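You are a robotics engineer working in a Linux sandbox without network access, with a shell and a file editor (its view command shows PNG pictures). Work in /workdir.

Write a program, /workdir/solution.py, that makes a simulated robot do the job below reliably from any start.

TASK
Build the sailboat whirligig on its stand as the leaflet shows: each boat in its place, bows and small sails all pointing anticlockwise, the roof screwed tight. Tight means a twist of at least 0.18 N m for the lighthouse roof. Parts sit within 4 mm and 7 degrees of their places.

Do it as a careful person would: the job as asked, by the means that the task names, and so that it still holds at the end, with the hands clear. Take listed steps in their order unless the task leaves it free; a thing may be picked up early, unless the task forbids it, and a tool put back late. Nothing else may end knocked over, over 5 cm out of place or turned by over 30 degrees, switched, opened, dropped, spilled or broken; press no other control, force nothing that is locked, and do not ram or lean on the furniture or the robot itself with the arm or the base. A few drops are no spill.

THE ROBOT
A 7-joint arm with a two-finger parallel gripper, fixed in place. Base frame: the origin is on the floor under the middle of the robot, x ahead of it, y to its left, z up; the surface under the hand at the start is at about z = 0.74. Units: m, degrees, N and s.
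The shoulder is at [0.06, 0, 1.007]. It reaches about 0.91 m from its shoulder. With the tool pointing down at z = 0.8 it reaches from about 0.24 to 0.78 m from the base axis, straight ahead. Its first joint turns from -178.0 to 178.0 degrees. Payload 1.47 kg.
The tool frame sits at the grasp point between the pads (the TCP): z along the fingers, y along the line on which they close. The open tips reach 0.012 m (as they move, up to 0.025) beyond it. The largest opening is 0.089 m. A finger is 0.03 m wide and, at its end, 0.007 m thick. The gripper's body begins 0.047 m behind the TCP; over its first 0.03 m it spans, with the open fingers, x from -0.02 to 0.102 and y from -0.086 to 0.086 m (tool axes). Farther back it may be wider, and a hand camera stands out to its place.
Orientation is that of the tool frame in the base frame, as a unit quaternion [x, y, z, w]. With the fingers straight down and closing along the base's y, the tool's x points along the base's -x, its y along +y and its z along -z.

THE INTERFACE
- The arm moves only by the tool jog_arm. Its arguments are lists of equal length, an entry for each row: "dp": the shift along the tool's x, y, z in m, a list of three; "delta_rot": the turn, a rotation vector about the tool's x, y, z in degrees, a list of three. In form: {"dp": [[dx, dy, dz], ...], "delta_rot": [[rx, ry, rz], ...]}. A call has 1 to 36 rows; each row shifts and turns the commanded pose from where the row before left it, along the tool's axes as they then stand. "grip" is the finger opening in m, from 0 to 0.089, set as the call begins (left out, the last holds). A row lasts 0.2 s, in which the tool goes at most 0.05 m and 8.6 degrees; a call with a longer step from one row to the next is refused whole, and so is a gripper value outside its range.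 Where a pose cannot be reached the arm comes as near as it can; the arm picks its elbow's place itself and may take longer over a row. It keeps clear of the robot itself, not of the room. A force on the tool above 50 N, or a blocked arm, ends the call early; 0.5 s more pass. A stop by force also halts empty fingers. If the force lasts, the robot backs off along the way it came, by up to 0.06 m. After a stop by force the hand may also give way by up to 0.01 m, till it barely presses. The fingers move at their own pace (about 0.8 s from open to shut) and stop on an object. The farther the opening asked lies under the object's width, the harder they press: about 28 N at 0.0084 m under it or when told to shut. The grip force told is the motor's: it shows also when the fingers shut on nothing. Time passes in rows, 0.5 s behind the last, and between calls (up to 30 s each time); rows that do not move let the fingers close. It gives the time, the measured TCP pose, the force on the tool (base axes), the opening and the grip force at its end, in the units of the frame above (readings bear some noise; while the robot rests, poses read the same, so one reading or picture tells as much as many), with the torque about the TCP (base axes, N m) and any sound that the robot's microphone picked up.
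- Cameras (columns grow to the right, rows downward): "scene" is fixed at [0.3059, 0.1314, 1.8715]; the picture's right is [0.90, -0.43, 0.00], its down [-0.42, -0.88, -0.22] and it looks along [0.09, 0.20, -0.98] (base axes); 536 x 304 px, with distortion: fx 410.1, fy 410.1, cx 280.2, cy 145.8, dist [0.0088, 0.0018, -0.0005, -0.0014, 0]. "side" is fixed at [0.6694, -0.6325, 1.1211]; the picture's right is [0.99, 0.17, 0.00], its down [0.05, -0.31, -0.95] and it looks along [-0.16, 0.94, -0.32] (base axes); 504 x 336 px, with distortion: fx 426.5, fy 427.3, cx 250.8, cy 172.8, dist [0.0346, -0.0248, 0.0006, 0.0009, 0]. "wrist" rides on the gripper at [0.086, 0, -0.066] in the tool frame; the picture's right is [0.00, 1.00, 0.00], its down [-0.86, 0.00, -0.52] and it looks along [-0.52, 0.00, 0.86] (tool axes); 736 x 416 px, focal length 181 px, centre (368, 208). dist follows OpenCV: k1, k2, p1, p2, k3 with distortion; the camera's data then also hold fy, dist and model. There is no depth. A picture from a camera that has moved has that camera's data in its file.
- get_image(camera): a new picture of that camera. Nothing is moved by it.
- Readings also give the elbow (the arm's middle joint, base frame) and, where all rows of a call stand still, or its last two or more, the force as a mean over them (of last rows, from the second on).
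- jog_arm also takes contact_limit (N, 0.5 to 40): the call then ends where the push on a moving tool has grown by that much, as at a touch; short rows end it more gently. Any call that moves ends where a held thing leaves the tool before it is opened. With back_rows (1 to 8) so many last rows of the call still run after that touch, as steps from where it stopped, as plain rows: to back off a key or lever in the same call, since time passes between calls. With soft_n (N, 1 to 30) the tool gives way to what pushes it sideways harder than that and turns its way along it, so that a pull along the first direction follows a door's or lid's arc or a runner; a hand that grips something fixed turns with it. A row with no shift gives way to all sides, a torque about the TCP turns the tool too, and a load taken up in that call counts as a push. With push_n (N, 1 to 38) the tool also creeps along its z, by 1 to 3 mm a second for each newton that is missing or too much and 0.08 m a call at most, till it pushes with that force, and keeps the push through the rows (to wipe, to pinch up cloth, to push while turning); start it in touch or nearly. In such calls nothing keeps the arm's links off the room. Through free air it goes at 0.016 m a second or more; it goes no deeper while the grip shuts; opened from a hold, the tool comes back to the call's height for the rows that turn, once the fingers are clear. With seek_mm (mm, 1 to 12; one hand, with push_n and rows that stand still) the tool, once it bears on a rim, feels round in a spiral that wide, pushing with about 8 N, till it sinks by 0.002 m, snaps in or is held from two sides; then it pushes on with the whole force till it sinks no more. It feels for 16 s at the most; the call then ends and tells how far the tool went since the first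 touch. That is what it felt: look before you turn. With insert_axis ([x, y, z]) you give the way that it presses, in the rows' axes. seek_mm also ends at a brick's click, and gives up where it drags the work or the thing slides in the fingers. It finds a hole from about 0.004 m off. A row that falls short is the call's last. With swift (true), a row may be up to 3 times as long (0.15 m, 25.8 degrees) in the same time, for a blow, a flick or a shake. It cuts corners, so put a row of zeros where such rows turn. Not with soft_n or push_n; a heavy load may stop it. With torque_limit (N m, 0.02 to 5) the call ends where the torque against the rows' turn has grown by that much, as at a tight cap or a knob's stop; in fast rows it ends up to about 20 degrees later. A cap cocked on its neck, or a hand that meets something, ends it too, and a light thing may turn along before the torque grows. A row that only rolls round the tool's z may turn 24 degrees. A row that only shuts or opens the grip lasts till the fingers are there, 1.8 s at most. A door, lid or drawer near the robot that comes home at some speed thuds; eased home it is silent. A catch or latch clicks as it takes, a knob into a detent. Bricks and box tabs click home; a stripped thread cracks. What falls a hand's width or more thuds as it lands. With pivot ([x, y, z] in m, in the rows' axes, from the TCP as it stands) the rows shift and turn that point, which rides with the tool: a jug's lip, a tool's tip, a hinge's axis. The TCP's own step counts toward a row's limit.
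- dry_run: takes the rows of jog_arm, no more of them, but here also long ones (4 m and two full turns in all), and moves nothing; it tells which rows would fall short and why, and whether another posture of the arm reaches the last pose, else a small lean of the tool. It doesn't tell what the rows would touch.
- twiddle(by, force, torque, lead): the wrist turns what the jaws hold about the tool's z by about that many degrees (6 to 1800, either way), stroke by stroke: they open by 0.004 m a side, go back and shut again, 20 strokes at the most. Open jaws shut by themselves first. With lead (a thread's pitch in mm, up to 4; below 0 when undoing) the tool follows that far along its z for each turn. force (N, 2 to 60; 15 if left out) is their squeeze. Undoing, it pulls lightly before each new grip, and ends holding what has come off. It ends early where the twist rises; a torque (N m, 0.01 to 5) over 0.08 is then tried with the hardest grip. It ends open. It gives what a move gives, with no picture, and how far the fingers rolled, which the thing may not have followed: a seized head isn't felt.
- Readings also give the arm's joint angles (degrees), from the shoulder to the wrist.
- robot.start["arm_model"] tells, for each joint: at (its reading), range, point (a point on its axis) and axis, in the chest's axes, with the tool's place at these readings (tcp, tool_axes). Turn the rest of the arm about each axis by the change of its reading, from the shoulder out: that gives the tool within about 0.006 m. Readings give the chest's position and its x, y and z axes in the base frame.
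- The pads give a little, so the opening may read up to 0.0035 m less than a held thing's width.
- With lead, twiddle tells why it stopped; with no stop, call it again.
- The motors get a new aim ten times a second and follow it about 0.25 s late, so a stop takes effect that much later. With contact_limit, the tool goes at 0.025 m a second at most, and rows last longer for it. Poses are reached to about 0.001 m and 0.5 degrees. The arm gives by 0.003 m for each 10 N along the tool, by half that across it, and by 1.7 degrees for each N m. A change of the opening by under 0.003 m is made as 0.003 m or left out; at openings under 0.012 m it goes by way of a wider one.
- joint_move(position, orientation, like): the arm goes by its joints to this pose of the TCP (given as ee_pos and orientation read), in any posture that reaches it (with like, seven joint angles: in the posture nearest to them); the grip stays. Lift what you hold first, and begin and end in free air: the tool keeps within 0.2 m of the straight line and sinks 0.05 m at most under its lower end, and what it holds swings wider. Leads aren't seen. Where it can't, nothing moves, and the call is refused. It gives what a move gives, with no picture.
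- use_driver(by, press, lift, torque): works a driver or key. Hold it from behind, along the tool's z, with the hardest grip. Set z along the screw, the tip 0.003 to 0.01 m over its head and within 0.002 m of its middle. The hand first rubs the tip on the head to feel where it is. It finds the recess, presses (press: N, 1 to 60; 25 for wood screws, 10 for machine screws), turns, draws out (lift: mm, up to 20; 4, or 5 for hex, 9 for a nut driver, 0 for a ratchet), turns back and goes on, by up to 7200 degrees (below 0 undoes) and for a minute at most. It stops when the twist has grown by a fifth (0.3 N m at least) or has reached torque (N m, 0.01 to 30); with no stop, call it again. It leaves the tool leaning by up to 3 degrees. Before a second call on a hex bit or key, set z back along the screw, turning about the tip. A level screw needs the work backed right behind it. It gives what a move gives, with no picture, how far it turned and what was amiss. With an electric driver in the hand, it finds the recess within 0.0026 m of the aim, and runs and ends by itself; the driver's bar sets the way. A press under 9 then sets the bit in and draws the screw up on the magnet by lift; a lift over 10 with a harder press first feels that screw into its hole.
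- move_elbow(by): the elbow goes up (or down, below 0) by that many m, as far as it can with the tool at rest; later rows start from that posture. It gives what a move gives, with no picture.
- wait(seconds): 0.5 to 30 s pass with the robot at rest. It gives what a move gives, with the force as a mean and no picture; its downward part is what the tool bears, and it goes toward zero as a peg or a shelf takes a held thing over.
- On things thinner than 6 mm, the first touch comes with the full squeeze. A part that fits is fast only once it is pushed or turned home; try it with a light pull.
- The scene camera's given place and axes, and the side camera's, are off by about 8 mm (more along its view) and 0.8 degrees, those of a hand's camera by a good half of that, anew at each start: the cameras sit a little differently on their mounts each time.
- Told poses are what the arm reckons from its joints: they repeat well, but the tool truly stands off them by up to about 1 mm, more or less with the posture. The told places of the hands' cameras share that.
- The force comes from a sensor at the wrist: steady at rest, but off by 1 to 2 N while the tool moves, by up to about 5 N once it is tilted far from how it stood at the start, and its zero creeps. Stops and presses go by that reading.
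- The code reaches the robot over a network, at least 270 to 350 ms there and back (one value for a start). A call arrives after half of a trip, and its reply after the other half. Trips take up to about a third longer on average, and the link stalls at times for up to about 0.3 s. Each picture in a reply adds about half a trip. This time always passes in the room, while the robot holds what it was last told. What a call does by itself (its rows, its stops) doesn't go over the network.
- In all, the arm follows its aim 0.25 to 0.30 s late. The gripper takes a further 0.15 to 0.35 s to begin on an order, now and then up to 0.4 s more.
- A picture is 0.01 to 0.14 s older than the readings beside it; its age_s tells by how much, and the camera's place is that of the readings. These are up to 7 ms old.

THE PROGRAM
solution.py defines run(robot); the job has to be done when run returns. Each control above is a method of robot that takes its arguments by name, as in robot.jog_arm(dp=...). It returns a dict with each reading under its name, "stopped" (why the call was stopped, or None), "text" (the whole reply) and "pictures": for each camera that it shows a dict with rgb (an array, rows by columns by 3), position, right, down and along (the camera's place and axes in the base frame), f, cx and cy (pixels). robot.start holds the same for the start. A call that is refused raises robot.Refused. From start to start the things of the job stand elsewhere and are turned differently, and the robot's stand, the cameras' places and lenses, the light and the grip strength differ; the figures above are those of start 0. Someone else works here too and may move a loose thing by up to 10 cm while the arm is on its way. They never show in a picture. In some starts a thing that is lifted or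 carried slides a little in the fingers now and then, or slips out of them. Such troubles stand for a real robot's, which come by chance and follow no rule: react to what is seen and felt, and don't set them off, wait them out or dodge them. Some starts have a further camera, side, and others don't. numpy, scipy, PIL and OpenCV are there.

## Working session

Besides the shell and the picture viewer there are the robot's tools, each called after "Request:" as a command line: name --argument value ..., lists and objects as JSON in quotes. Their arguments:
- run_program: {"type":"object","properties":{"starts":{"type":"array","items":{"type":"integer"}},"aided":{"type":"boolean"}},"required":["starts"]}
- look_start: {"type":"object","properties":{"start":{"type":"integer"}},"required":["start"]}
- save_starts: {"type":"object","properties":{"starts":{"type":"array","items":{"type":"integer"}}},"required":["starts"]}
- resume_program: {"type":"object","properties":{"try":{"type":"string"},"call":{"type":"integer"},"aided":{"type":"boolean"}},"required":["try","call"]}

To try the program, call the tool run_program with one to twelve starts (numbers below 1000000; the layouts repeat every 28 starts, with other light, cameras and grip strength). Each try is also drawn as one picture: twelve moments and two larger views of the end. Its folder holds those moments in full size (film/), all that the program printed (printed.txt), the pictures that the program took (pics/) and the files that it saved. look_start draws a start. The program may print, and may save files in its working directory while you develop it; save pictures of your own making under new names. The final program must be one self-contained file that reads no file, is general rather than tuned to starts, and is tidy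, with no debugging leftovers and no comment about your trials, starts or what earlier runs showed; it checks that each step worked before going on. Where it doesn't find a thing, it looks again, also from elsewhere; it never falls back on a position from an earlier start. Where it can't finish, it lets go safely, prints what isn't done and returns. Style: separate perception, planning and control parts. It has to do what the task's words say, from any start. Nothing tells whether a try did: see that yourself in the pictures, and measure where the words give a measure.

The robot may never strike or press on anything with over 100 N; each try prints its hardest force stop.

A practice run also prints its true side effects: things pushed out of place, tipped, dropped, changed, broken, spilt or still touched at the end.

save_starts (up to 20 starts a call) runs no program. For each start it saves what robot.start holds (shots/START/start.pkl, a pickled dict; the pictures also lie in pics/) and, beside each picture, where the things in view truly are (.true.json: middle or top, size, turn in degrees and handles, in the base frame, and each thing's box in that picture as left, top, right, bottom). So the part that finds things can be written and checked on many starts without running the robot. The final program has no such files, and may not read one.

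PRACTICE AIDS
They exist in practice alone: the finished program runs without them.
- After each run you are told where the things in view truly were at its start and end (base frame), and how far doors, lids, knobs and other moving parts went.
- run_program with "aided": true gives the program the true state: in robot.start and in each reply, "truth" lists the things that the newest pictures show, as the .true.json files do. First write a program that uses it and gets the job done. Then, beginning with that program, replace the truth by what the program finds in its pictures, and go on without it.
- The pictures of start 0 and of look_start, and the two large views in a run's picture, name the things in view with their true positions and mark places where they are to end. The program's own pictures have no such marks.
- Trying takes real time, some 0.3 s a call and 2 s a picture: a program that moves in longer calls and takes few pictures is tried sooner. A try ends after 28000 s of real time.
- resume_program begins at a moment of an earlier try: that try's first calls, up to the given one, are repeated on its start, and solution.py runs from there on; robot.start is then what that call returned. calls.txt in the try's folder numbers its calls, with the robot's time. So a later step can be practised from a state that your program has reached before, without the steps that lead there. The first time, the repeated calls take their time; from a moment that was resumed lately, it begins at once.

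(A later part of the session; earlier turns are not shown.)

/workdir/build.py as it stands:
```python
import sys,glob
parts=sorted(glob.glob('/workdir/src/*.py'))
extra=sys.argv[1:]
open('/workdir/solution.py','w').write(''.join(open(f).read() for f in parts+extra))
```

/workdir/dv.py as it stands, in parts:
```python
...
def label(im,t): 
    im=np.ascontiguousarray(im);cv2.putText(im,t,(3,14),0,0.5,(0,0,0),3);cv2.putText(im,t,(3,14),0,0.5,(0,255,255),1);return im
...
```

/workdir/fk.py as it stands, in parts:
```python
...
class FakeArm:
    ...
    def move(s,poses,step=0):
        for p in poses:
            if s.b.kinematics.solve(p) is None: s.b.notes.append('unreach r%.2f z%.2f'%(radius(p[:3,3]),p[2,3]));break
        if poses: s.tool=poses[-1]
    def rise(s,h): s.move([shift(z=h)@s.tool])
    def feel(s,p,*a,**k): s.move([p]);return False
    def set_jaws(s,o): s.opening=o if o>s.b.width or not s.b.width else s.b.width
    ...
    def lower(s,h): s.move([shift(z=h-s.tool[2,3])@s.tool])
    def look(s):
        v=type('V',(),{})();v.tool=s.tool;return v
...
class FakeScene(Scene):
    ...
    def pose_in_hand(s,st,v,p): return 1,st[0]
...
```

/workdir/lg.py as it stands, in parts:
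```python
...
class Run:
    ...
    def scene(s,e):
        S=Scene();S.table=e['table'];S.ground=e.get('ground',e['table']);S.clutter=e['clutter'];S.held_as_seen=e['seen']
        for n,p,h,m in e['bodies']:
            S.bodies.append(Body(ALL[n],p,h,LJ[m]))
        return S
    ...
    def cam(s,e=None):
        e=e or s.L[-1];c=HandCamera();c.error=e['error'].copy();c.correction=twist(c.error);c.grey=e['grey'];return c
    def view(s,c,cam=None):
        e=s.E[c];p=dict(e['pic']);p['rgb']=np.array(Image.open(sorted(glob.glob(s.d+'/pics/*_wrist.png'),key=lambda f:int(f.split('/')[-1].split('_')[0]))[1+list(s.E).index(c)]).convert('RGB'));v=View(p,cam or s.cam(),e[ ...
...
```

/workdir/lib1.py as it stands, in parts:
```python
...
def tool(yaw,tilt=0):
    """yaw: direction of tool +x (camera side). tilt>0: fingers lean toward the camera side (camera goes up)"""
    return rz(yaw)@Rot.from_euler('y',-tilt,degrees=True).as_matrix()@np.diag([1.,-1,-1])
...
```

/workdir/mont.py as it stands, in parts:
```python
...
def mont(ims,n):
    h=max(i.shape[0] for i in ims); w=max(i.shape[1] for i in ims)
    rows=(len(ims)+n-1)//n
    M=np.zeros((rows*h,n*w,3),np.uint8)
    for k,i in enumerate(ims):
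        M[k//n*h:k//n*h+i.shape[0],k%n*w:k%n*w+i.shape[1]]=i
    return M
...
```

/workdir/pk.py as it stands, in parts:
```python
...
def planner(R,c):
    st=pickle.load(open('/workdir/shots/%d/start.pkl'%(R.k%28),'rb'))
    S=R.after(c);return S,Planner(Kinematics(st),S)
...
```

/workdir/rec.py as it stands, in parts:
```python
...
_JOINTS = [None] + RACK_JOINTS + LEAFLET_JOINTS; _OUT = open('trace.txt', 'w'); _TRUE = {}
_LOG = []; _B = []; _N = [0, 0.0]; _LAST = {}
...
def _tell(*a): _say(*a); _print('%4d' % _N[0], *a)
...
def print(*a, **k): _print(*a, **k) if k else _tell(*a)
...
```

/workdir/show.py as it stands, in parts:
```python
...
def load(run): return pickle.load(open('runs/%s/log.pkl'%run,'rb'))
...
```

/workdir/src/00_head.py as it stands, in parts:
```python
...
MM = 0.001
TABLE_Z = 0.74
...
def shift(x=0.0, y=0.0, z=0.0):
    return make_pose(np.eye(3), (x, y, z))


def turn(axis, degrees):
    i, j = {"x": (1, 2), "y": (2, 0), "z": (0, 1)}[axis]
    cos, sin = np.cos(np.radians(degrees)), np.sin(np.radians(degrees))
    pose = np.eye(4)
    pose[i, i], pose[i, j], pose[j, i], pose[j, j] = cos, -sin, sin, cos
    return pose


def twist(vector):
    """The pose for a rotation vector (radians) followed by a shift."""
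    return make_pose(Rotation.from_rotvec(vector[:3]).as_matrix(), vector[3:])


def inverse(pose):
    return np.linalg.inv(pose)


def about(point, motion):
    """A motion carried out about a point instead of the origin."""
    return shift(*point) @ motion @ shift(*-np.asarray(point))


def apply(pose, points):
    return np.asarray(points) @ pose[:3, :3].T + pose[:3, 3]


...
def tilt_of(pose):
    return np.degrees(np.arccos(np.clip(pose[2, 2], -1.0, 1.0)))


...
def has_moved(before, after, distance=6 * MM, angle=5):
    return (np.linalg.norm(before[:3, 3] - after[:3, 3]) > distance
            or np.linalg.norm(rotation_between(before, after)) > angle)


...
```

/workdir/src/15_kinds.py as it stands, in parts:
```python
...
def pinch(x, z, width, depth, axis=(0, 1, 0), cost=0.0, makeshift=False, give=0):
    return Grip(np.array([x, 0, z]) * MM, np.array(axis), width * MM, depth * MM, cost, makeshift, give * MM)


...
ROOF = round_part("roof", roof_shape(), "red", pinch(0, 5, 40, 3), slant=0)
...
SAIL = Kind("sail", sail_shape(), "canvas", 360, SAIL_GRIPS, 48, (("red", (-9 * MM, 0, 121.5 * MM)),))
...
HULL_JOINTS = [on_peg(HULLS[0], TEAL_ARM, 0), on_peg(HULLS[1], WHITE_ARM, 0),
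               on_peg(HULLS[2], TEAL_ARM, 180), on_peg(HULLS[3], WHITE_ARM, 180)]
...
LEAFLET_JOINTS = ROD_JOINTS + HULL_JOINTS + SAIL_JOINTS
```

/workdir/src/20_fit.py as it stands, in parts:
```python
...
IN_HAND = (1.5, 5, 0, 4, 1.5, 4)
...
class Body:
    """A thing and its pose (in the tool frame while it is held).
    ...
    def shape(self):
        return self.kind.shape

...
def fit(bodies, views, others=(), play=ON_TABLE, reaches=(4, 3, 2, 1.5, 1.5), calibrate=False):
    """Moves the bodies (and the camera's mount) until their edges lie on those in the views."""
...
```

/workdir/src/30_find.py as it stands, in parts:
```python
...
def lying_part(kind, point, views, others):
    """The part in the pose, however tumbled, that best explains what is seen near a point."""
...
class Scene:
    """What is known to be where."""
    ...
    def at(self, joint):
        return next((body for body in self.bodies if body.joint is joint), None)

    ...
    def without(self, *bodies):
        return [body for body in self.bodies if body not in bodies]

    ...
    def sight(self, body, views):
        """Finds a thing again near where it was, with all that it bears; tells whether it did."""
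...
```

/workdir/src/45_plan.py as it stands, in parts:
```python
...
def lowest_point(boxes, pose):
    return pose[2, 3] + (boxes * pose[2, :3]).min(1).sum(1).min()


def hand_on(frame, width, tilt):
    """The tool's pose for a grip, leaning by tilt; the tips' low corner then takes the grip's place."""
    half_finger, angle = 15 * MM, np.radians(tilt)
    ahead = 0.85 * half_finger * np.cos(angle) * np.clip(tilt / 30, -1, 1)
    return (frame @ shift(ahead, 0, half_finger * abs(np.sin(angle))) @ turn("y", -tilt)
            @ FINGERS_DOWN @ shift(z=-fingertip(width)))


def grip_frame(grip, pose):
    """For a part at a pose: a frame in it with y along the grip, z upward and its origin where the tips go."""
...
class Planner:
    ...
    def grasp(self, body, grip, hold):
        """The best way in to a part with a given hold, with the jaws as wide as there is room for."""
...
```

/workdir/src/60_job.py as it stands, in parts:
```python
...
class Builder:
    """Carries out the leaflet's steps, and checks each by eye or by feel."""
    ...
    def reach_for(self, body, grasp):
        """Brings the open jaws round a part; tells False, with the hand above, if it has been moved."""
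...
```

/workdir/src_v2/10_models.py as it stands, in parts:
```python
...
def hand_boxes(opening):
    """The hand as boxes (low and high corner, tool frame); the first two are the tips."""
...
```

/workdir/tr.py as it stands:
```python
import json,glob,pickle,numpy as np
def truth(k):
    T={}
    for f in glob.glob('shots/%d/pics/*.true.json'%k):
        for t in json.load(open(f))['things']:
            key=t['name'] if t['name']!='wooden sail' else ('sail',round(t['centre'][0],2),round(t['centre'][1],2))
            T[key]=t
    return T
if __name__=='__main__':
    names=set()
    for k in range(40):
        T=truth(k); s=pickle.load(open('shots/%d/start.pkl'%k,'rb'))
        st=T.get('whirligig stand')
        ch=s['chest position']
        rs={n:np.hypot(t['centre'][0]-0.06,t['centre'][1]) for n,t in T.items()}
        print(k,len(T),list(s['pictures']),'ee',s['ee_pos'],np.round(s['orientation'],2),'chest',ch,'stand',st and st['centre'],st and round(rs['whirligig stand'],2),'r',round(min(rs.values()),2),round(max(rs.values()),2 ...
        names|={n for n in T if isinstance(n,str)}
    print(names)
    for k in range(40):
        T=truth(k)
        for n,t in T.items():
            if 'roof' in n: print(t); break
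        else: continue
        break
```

View /workdir/v/a.png

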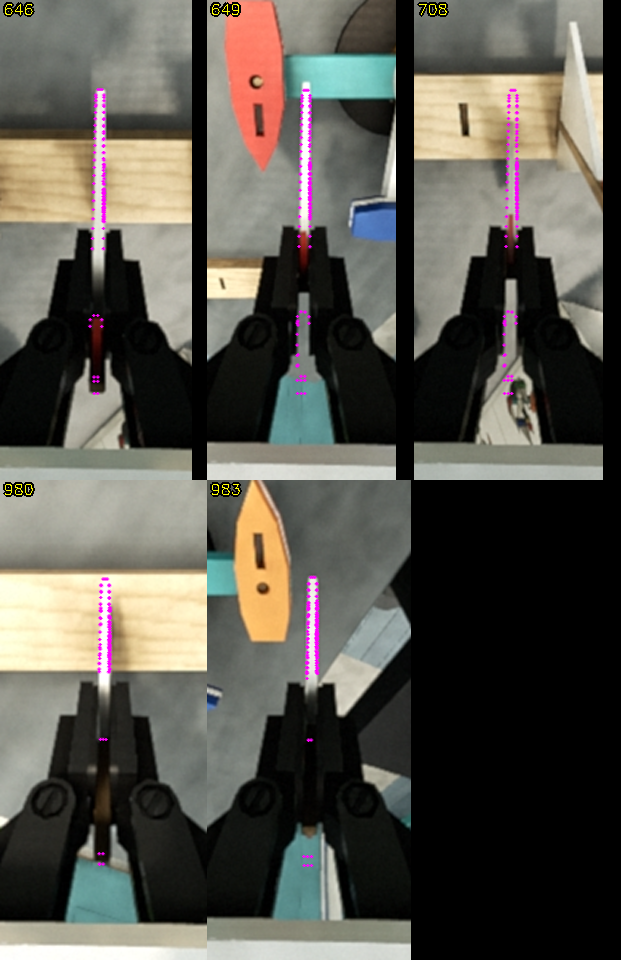

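```bash
cd /workdir && export OMP_NUM_THREADS=1 OPENBLAS_NUM_THREADS=1 && cat > mkstate.py <<'E'
# writes exp/state.py: the scene of a run at a call, for resumed experiments
import sys,pickle,base64
from lg import *
R=Run(sys.argv[1]);c=int(sys.argv[2])
e=next(e for e in R.L if e['call']>c or 'pic' not in e)
st=pickle.load(open('/workdir/shots/%d/start.pkl'%(R.k%28),'rb'))
d=dict(bodies=[(n,p.tolist(),h,m) for n,p,h,m in e['bodies']],error=e['error'].tolist(),grey=e['grey'].tolist(),table=e['table'].tolist(),ground=e.get('ground',e['table']).tolist(),clutter=e['clutter'].round(3).tolist(),seen=None if e['seen'] is None else e['seen'].tolist(),
  start={k:st[k] for k in ('arm_model','chest axes','chest position')})
open('exp/state.py','w').write('''
_STATE = %r
def _restore(robot, call=%d):
    for k, v in _STATE['start'].items(): robot.start.setdefault(k, v)
    b = Builder(robot); s = b.scene; K = {k.name: k for k in Scene.SEARCH_ORDER + [SAIL]}; _N[0] = call
    s.bodies = [Body(K[n], np.array(p), h, _JOINTS[m], _JOINTS[m] in LEAFLET_JOINTS) for n, p, h, m in _STATE['bodies']]
    s.table, s.ground, s.clutter = np.float32(_STATE['table']), np.float32(_STATE['ground']), np.array(_STATE['clutter']).reshape(-1, 3)
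    s.held_as_seen = None if _STATE['seen'] is None else np.array(_STATE['seen'])
    c = b.arm.camera; c.error = np.array(_STATE['error']); c.correction = twist(c.error); c.grey = np.float32(_STATE['grey'])
    b.calibrated = True; b.roof_tight = bool(s.at(HULL_JOINTS[0]))
    return b
'''%(d,c))
E
python3 mkstate.py 025_start30 427 && cat > exp/e13.py <<'E'
def _true_sail(b):
    T = [t for t in _LOG[-1]['truth'] if 'sail' in t['name']]
    t = min(T, key=lambda t: np.linalg.norm(t['centre'] - b.arm.tool[:3, 3])); return t['centre'], t['yaw'], t['tilt']
def _run(robot):
    b = _restore(robot); arm = b.arm
    body = [x for x in b.scene.bodies if x.kind is SAIL and not x.joint][0]
    for tilt, press, dz in ((42, 0.0, 0), (0, 0.0, 0), (42, 0.001, 0), (20, 0.0, 0), (42, 0.0, 2), (42, 0.0, -2)):
        grip = pinch(-9.5, 121.5 + dz, 26, 8.5, (1, 0, 0), give=19)
        best = None
        for yaw in (0, 180):
            hold = hand_on(grip_frame(grip, body.pose) @ turn('z', yaw), grip.width, tilt)
            if tilt and hold[2, 2] > 0: continue
            g = b.planner.grasp(body, grip, hold)
            if g.grip and (best is None or g.cost < best.cost): best = g
        if not best: _tell('none', tilt); continue
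        for _ in range(3):
            hold = inverse(body.pose) @ best.tool
            if b.reach_for(body, best): break
            best.tool = body.pose @ hold
        z0 = arm.tool[2, 3]; t0 = _true_sail(b)
        touched = arm.feel(shift(z=-7 * MM) @ arm.tool, 3, 1 * MM)
        _tell('tilt', tilt, 'touch', touched, 'dz %.1f' % ((arm.tool[2, 3] - z0) / MM), 'model tip %.1f' % ((lowest_point(hand_boxes(arm.opening), arm.tool) - TABLE_Z) / MM), _LAST['force'])
        if press: arm.move([shift(z=-press) @ arm.tool])
        arm.look()
        arm.set_jaws(0.0); arm.look(); _tell('   w', arm.opening, _LAST['force'], t0, _true_sail(b))
        arm.rise(0.012); arm.look(); _tell('   up', arm.opening, _true_sail(b))
        arm.lower(arm.tool[2, 3] - 0.011); arm.set_jaws(0.05); arm.rise(0.06)
        v = arm.look()
        body.pose = lying_part(SAIL, body.middle, [v], b.scene.without(body)).pose if not b.scene.sight(body, [v]) else body.pose
E
python3 build.py rec.py exp/state.py exp/e13.py
```

```text
(no output)
```

Request:
resume_program --try "025_start30" --call 427 --aided true

```text
start 30: the program ran to its end; ended at 1375 s after 74 calls; force stops 0; side effects: none; picture: runs/026_start30/film.png
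truly, at the start (base frame, m): whirligig stand middle [0.594, -0.017, 0.834], turned 18.0 degrees; brass bearing disc middle [0.514, -0.618, 0.744], turned 89.0 degrees; teal cross arm middle [0.52, 0.098, 0.756], turned 0.0 degrees; white cross arm middle [0.529, 0.151, 0.756], turned 0.0 degrees; red boat hull middle [0.386, -0.256, 0.752], turned 91.0 degrees; wooden sail middle [0.424, 0.272, 0.81], turned -78.0 degrees; blue boat hull middle [0.409, -0.598, 0.752], turned 49.0 degrees; wooden sail middle [0.493, 0.286, 0.81], turned -78.0 degrees; orange boat hull middle [0.449, -0.46, 0.752], turned -158.0 degrees; wooden sail middle [0.561, 0.301, 0.81], turned -78.0 degrees; green boat hull middle [0.592, -0.326, 0.752], turned 122.0 degrees; wooden sail middle [0.629, 0.316, 0.81], turned -78.0 degrees; white tower piece middle [0.609, -0.483, 0.762], turned -53.0 degrees; black tower piece middle [0.759, -0.304, 0.757], turned 56.0 degrees; gallery disc middle [0.54, -0.165, 0.744], turned -169.0 degrees; lantern bead middle [0.318, -0.359, 0.751], turned 27.0 degrees
truly, at the end (base frame, m): whirligig stand middle [0.594, -0.017, 0.834], turned 18.0 degrees; brass bearing disc middle [0.594, -0.017, 0.784], turned 140.0 degrees; teal cross arm middle [0.594, -0.017, 0.804], turned -42.0 degrees; white cross arm middle [0.594, -0.017, 0.804], turned 48.0 degrees; red boat hull middle [0.692, -0.09, 0.813], turned 48.0 degrees; wooden sail middle [0.494, 0.057, 0.875], turned -133.0 degrees; blue boat hull middle [0.667, 0.081, 0.813], turned 138.0 degrees; wooden sail middle [0.392, 0.351, 0.742], turned -95.0 degrees; orange boat hull middle [0.496, 0.058, 0.813], turned -133.0 degrees; wooden sail middle [0.522, -0.117, 0.875], turned -42.0 degrees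; green boat hull middle [0.521, -0.115, 0.813], turned -42.0 degrees; wooden sail middle [0.694, -0.088, 0.875], turned 48.0 degrees; white tower piece middle [0.594, -0.017, 0.828], turned -17.0 degrees; black tower piece middle [0.593, -0.017, 0.868], turned 149.0 degrees; gallery disc middle [0.594, -0.017, 0.89], turned -136.0 degrees; lantern bead middle [0.593, -0.017, 0.906], turned 90.0 degrees
 436 tilt 42 touch True dz -1.6 model tip 0.1 [1.1, -0.2, 1.0]
 439    w 0.0068 [0.6, -0.7, 3.5] ([0.371, 0.348, 0.742], -86.0, 90) ([0.381, 0.353, 0.748], -91.0, 94)
 441    up 0.0068 ([0.381, 0.352, 0.759], -91.0, 94)
 455 tilt 0 touch True dz -1.4 model tip 0.3 [0.3, -0.3, 0.6]
 458    w 0.026 [0.3, 0.6, 2.6] ([0.381, 0.352, 0.742], -91.0, 90) ([0.382, 0.349, 0.743], -87.0, 90)
 460    up 0.026 ([0.382, 0.348, 0.753], -87.0, 90)
 477 tilt 42 touch True dz -1.7 model tip 0.2 [0.8, -0.6, 0.7]
 481    w 0.0072 [0.1, -1.3, 4.5] ([0.382, 0.349, 0.742], -87.0, 90) ([0.389, 0.348, 0.742], -96.0, 90)
 483    up 0.0072 ([0.389, 0.35, 0.753], -93.0, 90)
 497 tilt 20 touch True dz -2.1 model tip 0.3 [0.1, -0.5, 0.5]
 500    w 0.0 [-1.6, -1.5, 5.0] ([0.39, 0.35, 0.742], -93.0, 90) ([0.392, 0.351, 0.742], -95.0, 90)
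 501 STOP jog_arm stopped in row 2: the held thing left the tool; the commanded pose is now the measured one
s sent")
<run_path>.Trouble: stopped in row 2: the held thing left the tool; the commanded pose is now the measured one
```

```bash
cd /workdir && export OMP_NUM_THREADS=1 OPENBLAS_NUM_THREADS=1 && ls runs/026_start30/pics | head -40 | tr '\n' ' ' && cat > t1.py <<'E'
from lg import *
R=Run('026_start30')
print(list(R.E))
fs=sorted(glob.glob(R.d+'/pics/*_wrist.png'),key=lambda f:int(f.split('/')[-1].split('_')[0]))
print(len(fs),len(R.E))
off=len(fs)-len(R.E)
ims=[]
for i,c in enumerate(R.E):
    if c in (437,439,456,458,479,481,498,500):
        im=cv2.imread(fs[i+off])[150:330,290:446]
        ims.append(label(cv2.resize(im,None,fx=2.4,fy=2.4,interpolation=cv2.INTER_CUBIC),str(c)))
cv2.imwrite('v/a.png',mont(ims,4))
E
python3 t1.py
```

```text
480_wrist.json 480_wrist.png 485_wrist.json 485_wrist.png 488_wrist.json 488_wrist.png 491_wrist.json 491_wrist.png 493_wrist.json 493_wrist.png 495_wrist.json 495_wrist.png 500_wrist.json 500_wrist.png 505_wrist.json 505_wrist.png 508_wrist.json 508_wrist.png 510_wrist.json 510_wrist.png 512_wrist.json 512_wrist.png 514_wrist.json 514_wrist.png 519_wrist.json 519_wrist.png 524_wrist.json 524_wrist.png 527_wrist.json 527_wrist.png 531_wrist.json 531_wrist.png 534_wrist.json 534_wrist.png 536_wrist.json 536_wrist.png 538_wrist.json 538_wrist.png 543_wrist.json 543_wrist.png [432, 435, 437, 439, 441, 446, 451, 454, 456, 458, 460, 465, 470, 473, 476, 479, 481, 483, 488, 493, 496, 498, 500]
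24 23
```

View /workdir/v/a.png

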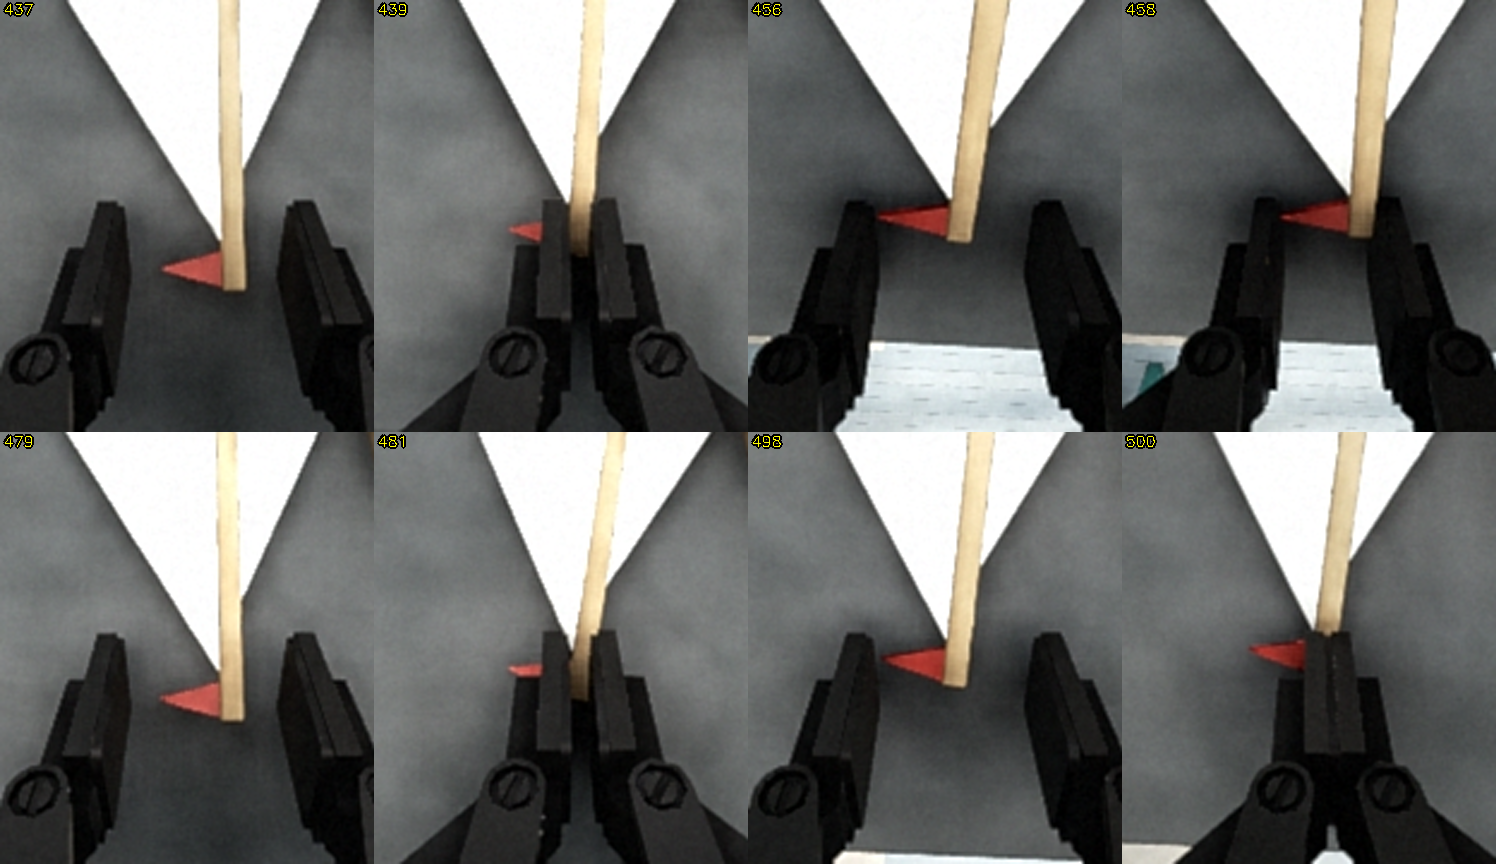

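```bash
cd /workdir && cat > hs.py <<'E'
import glob,re,numpy as np
np.set_printoptions(suppress=True,precision=1,linewidth=200)
num=lambda s:np.array([float(x) for x in s.split()])
rows=[]
for f in sorted(glob.glob('runs/02[0-5]*/trace.txt')):
    last=None
    for l in open(f):
        m=re.match(r' *(\d+) +[\d.]+ +true held (.*?) \[(.*?)\] (\d+)',l)
        if m: last=(int(m[1]),m[2],num(m[3]),int(m[4]))
        m=re.match(r' *(\d+) +[\d.]+ +held (\w+) \[(.*?)\] \[(.*?)\] free .* ([\d.]+) \[',l)
        if m and last and last[0]==int(m[1]): rows.append((f.split('/')[1],)+last+(m[2],num(m[3]),num(m[4]),m[5]))
print(len(rows))
for r in rows:
    run,c,n,t,tilt,ok,d,rot,sup=r
    if abs(t[2])>2.5 or abs(d[2])>0.8 or abs(rot[1])>0.8: print(run,c,n[:14],'true',t,tilt,ok,'upd',d,rot[1],sup)
E
python3 hs.py | cut -c1-130 | head -70; cat fk2.py | head -70
```

```text
299
020_start2 336 blue boat hull true [ 0.1 -0.2 -0.1] 0 True upd [-1.3  0.1  1.4] -0.7 0.81
020_start2 429 wooden sail true [ 1.6  0.4 -0.1] 0 True upd [ 0.3  0.3 -2.2] -1.2 0.82
020_start3 58 brass bearing  true [-1.1 -0.4  0.6] 0 True upd [-2.8 -0.2  1.6] 0.5 0.81
020_start3 251 gallery disc true [-0.7  0.2  0.4] 0 True upd [-2.6  0.   1.7] 0.4 0.84
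020_start5 442 wooden sail true [ 0.9 -0.6 -0.3] 0 True upd [ 4.3  0.4 -0.6] 1.3 0.81
020_start6 81 white cross ar true [0.7 0.3 3.2] 1 True upd [-0.1 -0.1  3. ] -1.0 0.93
020_start6 244 orange boat hu true [ 0.2 -0.   2.9] 2 True upd [-0.1 -0.3  2.8] -1.2 0.90
020_start6 279 wooden sail true [ 0.7 -1.7 -6.6] 2 True upd [-3.9 -1.6  1.2] -0.4 0.55
022_start6 118 black tower pi true [ 0.5 -0.5  5.2] 0 True upd [-0.   0.1  5.5] -0.1 0.76
022_start6 291 blue boat hull true [-0.5 -0.1  2.3] 1 True upd [-0.2  0.2  2.4] 0.8 0.86
022_start6 356 orange boat hu true [0.  0.  3.6] 1 True upd [0.1 0.  3.5] -0.5 0.90
022_start6 390 wooden sail true [ 1.3 -1.9 -5.5] 2 True upd [-1.3 -1.5 -0.8] -1.4 0.75
022_start6 432 wooden sail true [ 1.2 -1.2 -4.6] 2 True upd [-0.1  0.   0. ] 0.0 0.74
022_start6 526 wooden sail true [-0.3  0.2  5.1] 3 True upd [-1.  -0.2  0. ] 0.0 0.83
024_start13 262 gallery disc true [-0.4  0.4 -0.2] 1 True upd [ 0.2  0.  -0.1] 2.3 0.93
024_start16 164 teal cross arm true [-0.4  0.   2.5] 0 True upd [-0.2  0.2  3.3] -0.1 0.85
024_start25 571 red boat hull true [-0.4  0.5  3.2] 1 True upd [1.3 0.4 2.5] 2.2 0.80
024_start25 719 blue boat hull true [0.2 0.1 3.6] 1 True upd [2.4 0.8 1.6] 4.3 0.68
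024_start25 920 wooden sail true [0.4 0.2 3. ] 2 True upd [0.8 0.6 0. ] 0.0 0.84
025_start30 442 wooden sail true [6.3 9.4 4.6] 8 False upd [-0.3 -0.2  0. ] 0.0 0.17
025_start30 453 wooden sail true [6.4 7.3 4.3] 7 False upd [-2.2  0.5  4.5] -3.5 0.19
025_start34 184 gallery disc true [ 0.5 -1.1  0.5] 0 True upd [ 1.5  0.7 -1.7] 3.7 0.84
025_start34 301 gallery disc true [-0.8 -1.1 -0.2] 0 True upd [ 1.2  0.5 -1.7] 3.8 0.91
025_start34 390 lantern bead true [ 0.5 -0.7 -2.2] 1 True upd [-0.5  0.5 -2.1] 0.3 0.96
025_start34 649 wooden sail true [-1.8 -1.  31.6] 2 True upd [-2.   0.6 -1.5] -1.5 0.87
025_start34 708 wooden sail true [-16.2  -0.8  40.2] 16 True upd [-2.3 -0.7 -1.4] -2.2 0.60
025_start34 983 wooden sail true [-0.7 -0.5  7.4] 2 True upd [ 4.1  0.5 -1.5] 1.9 0.92
025_start34 1065 wooden sail true [-0.5 -0.6  8.3] 1 True upd [0.4 0.1 0. ] 0.0 0.88
# rehearsal of the recovery of dropped parts (planning only)
from fk import *
def built(b,upto):
    S=b.scene;st=S.the(STAND);st.pose=upright(*st.pose[:3,3],b.planner.cross_heading())
    for j in LEAFLET_JOINTS[:upto]:
        body=S.spare_sails()[0] if j.kind is SAIL else S.the(j.kind)
        body.joint=None;body.pose=S.seat(j);body.joint=j;body.checked=True
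    b.roof_tight=True
def fall(kind,pose):
    rests=[np.eye(4),turn('x',180),turn('x',90),turn('x',-90)] if kind.symmetry else [np.eye(4),turn('x',180),turn('y',90),turn('y',-90)]
    if kind is SAIL: rests=[turn('x',90),turn('x',-90),np.eye(4)]
    if not kind.symmetry: pose=min(twins(kind,pose,1),key=lambda t:abs(t[2,1])+1e-3*(t[0,0]<0))
    c=apply(pose,kind.shape.middle)
    p=max((turn('z',y)@r for r in rests for y in range(0,360,3)),key=lambda p:np.trace(p[:3,:3].T@pose[:3,:3]))
    return shift(*(c-apply(p,kind.shape.middle))[:2],TABLE_Z-kind.shape.bottom(p))@p
def go(a):
    k,seed,what=a;t0=time.time();b=builder(k);rng=np.random.default_rng(seed+1000*k);S=b.scene
    n=12+rng.integers(4) if what=='sail' else int(rng.choice([1,2,3,4,6,8,9,10,11]));built(b,n);j=LEAFLET_JOINTS[n]
    body=S.spare_sails()[0] if j.kind is SAIL else S.the(j.kind);src=body.middle;dst=S.seat(j)[:3,3];body.joint=None;pts=b.planner.obstacles(body)
    for _ in range(300):
        u=rng.choice([0,0,0,0.3*rng.random(),rng.random()]);c=src*(1-u)+dst*u+rng.normal(0,0.05,3)
        r=turn('x',rng.choice([90,-90])) if what=='sail' else turn('x',rng.choice([90,-90,180])) if what=='tumble' else np.eye(4)
        p=turn('z',rng.uniform(0,360))@r;body.pose=fall(body.kind,shift(*c)@p@shift(*-body.shape.middle))
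        if body.shape.distance(body.pose,pts)>0.001 and inland(S.table,c)>0.05: break
    P0=body.pose;info='%s u%.1f r%.2f stand %.2f t%.0f'%(body.kind.name,u,radius(body.middle),gap(shift(*body.middle),S.the(STAND).pose),tilt_of(P0))
    sd=b.set_down;last=[]
    def set_down(): last[:]=[S.held];sd();b.notes.append('down t%.0f'%tilt_of(last[0].pose))
    b.set_down=set_down
    def examine(body):
        kind=body.kind;S.forget(body);nb=Body(kind,fall(kind,body.pose))
        if kind in(LANTERN,) and tilt_of(nb.pose)>170: nb.pose=fall(kind,nb.pose@turn('x',180))
        S.bodies.append(nb);return nb
    b.examine=examine;ok='OK'
    try: b.mount(j,body)
    except Trouble as e: ok='FAIL '+str(e)
    except Exception as e: import traceback;ok='EXC '+repr(e)
    return '%d/%d %s %s %s T%.0f'%(k,seed,ok,info,b.notes,time.time()-t0)
if __name__=='__main__':
    what=sys.argv[1];A=[(k,s,what) for s in range(int(sys.argv[2])) for k in range(28)]
    with Pool(2) as p:
        for o in p.imap(go,A): print(o,flush=True)
```

```bash
cd /workdir && export OMP_NUM_THREADS=1 OPENBLAS_NUM_THREADS=1 && cat > hb.py <<'E'
from lg import *
from multiprocessing import Pool
PURE=(0,0,0,0,0.5,4)
def variant(self, view, margin=0.08):
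    body, before = self.held, self.held_as_seen
    merit, pose = self.pose_in_hand([before], view, PURE)
    if merit < 0.8 or has_moved(before, pose, 1.5 * MM, 2):
        starts = [shift(z=z * MM) @ before for z in (0, 4, 8, 12, -5)]
        slid = self.pose_in_hand(starts, view, PURE)
        starts = [shift(x * MM) @ about((0, 0, 0.015), turn("y", angle)) @ start for x, angle, start in product((0, -4, 4), (0, -10, 10), starts)]
        pushed = self.pose_in_hand(starts, view, IN_HAND)
        merit, pose = max((merit + 0.18, pose), (slid[0] + 0.12, slid[1]), pushed, key=itemgetter(0))
    if has_moved(before, pose, 1.5 * MM, 2):
        body.pose, self.held_as_seen = pose @ inverse(before) @ body.pose, pose
    fit([body], [view], self.bodies, (0, 0, 0, 3, 1, 0), reaches=(3, 2, 1.5))
def go(r):
    try: R=Run(r)
    except Exception: return []
    out=[]
    for c,e in R.E.items():
        if 'line_up' not in e['stack'] or not e['truth']: continue
        v=R.view(c,R.cam(e));res=[]
        for f in (Scene.sight_held,variant):
            S=R.before(c);h=S.held
            if not h or h.kind in (SAIL,ROOF): break
            f(S,v);p=apply(v.tool@h.pose,h.shape.middle);t=min(e['truth'],key=lambda t:np.linalg.norm(t['centre']-p))
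            res.append(np.r_[(t['centre']-p)@v.tool[:3,:3]/MM,tilt_of(v.tool@h.pose)-t['tilt']])
        if res: out.append((r,c,h.kind.name,res))
    return out
if __name__=='__main__':
    runs=[d.split('/')[-1] for d in sorted(glob.glob('runs/02[2-5]*'))]
    with Pool(2) as p: A=sum(p.map(go,runs,1),[])
    E=np.array([a[3] for a in A]);print(len(A),'rms',np.sqrt((E**2).mean(0)).round(2))
    for a in A:
        if np.abs(a[3][0]-a[3][1]).max()>0.5 or np.abs(a[3][1]).max()>2: print(a[:3],a[3][0].round(1),a[3][1].round(1))
E
time python3 hb.py 2>&1 | cut -c1-150 | head -40; cat fk.py | head -60
```

```text
160 rms [[0.63 0.66 0.45 0.66]
 [0.62 0.65 0.39 0.46]]
('022_start6', 291, 'blue hull') [-0.  -0.4  0.2 -0.3] [ 0.2 -0.3  0.  -0.9]
('022_start6', 356, 'orange hull') [-0.6  0.2  0.4 -0.2] [-0.6  0.2  0.2 -0.8]
('024_start13', 262, 'gallery disc') [-0.5  0.7 -0.1  1.8] [-0.6  0.7 -0.2 -0.4]
('024_start25', 571, 'red hull') [-0.9 -0.3  0.1  1.3] [-0.7 -0.4  0.1 -0.7]
('024_start25', 719, 'blue hull') [-1.  -0.6  1.4  3.3] [ 1.4 -0.7  0.  -1. ]
('024_start25', 721, 'blue hull') [-1.1 -0.8  1.3 -2.9] [-1.1 -0.8  1.3 -2.9]
('025_start34', 184, 'gallery disc') [-0.6 -2.2  2.1  3.6] [ 0.5 -1.9  0.4  0.1]
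('025_start34', 301, 'gallery disc') [-1.7 -1.7  1.4  3.8] [ 0.5 -1.6 -0.6  2.2]
# planning-only rehearsal on true layouts
from sv import *
import tr
R0=Run('020_start4');TABLE=R0.L[-1]['table']
class FakeArm:
    def __init__(s,b): s.b=b;s.tool=survey_pose(0,0.42);s.opening=0.088;s.camera=HandCamera();s.angles=np.zeros(7)
    def move(s,poses,step=0):
        for p in poses:
            if s.b.kinematics.solve(p) is None: s.b.notes.append('unreach r%.2f z%.2f'%(radius(p[:3,3]),p[2,3]));break
        if poses: s.tool=poses[-1]
    def rise(s,h): s.move([shift(z=h)@s.tool])
    def feel(s,p,*a,**k): s.move([p]);return False
    def set_jaws(s,o): s.opening=o if o>s.b.width or not s.b.width else s.b.width
    def raise_elbow(s): pass
    def rest(s): pass
    jaws_empty=False;contorted=False
    def set_posture(s,t,a): s.tool=t;return True
    def lower(s,h): s.move([shift(z=h-s.tool[2,3])@s.tool])
    def look(s):
        v=type('V',(),{})();v.tool=s.tool;return v
    def work_down(s,h): s.move([shift(z=h-s.tool[2,3])@s.tool])
    def screw(s,t): return True
    def drag(s,p,step): s.move([p,shift(*step)@p]);s.b.notes.append('DRAG')
class FakeScene(Scene):
    def sight(s,b,v): return True
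    def sight_seat(s,j,v): return s.seat(j)
    def sight_held(s,v): return True
    def sight_mounted(s,b,v): return -0.005 if b.kind is ROOF else 0
    def pose_in_hand(s,st,v,p): return 1,st[0]
    def review(s,v): pass
def scene_of(k):
    T=list(tr.truth(k).values());S=FakeScene();B=true_bodies(T);S.table=TABLE
    sails=[b for b in B if b.kind is SAIL];S.bodies=[b for b in B if b.kind is not SAIL]
    c=np.mean([b.pose[:3,3] for b in sails],0);S.bodies.append(Body(RACK,upright(c[0],c[1],TABLE_Z,heading(sails[0].pose)-90)))
    S.bodies+=[Body(SAIL,S.seat(j),joint=j) for j in RACK_JOINTS]
    S.ground=cv2.convexHull(np.vstack([b.skin for b in S.bodies])[:,:2].astype(np.float32))[:,0];S.bodies.append(Body(LEAFLET,upright(1.5,0,TABLE_Z)))
    for b in S.bodies:
        if b.kind is not SAIL: b.pose[2,3]=TABLE_Z
    return S,len(sails)
def builder(k):
    b=Builder.__new__(Builder);b.notes=[];b.scene,n=scene_of(k);b.width=0
    b.kinematics=Kinematics(pickle.load(open('shots/%d/start.pkl'%k,'rb')));b.planner=Planner(b.kinematics,b.scene);b.arm=FakeArm(b)
    if n!=4: b.notes.append('sails %d'%n)
    if not b.scene.the(ROOF):
        r=Body(ROOF,inverse(hand_on(grip_frame(ROOF.grips[0],upright(0,0,TABLE_Z)),0.04,0)),held=True);b.scene.bodies.append(r)
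        r.pose=b.planner.free_spot(0.04,shift(.4,-.3))@r.pose;r.held=False
    b.roof_tight=False
    rel=b.relocate
    def relocate(body): b.notes.append('reloc '+body.kind.name);return rel(body)
    b.relocate=relocate
    sz=b.scene.seize
    def seize(body,view,hold):
        t=180-tilt_of(view.tool)
        if t>25 or b.width==0.026: b.notes.append('%s t%.0f%s'%(body.kind.name[:7],t,'E'*int(b.width==0.026)))
        return sz(body,view,hold)
    b.scene.seize=seize
    return b
def go(k):
    t0=time.time();b=builder(k)
    try: b.assemble();b.withdraw()
real	1m33.567s
user	2m54.832s
sys	0m0.542s
```

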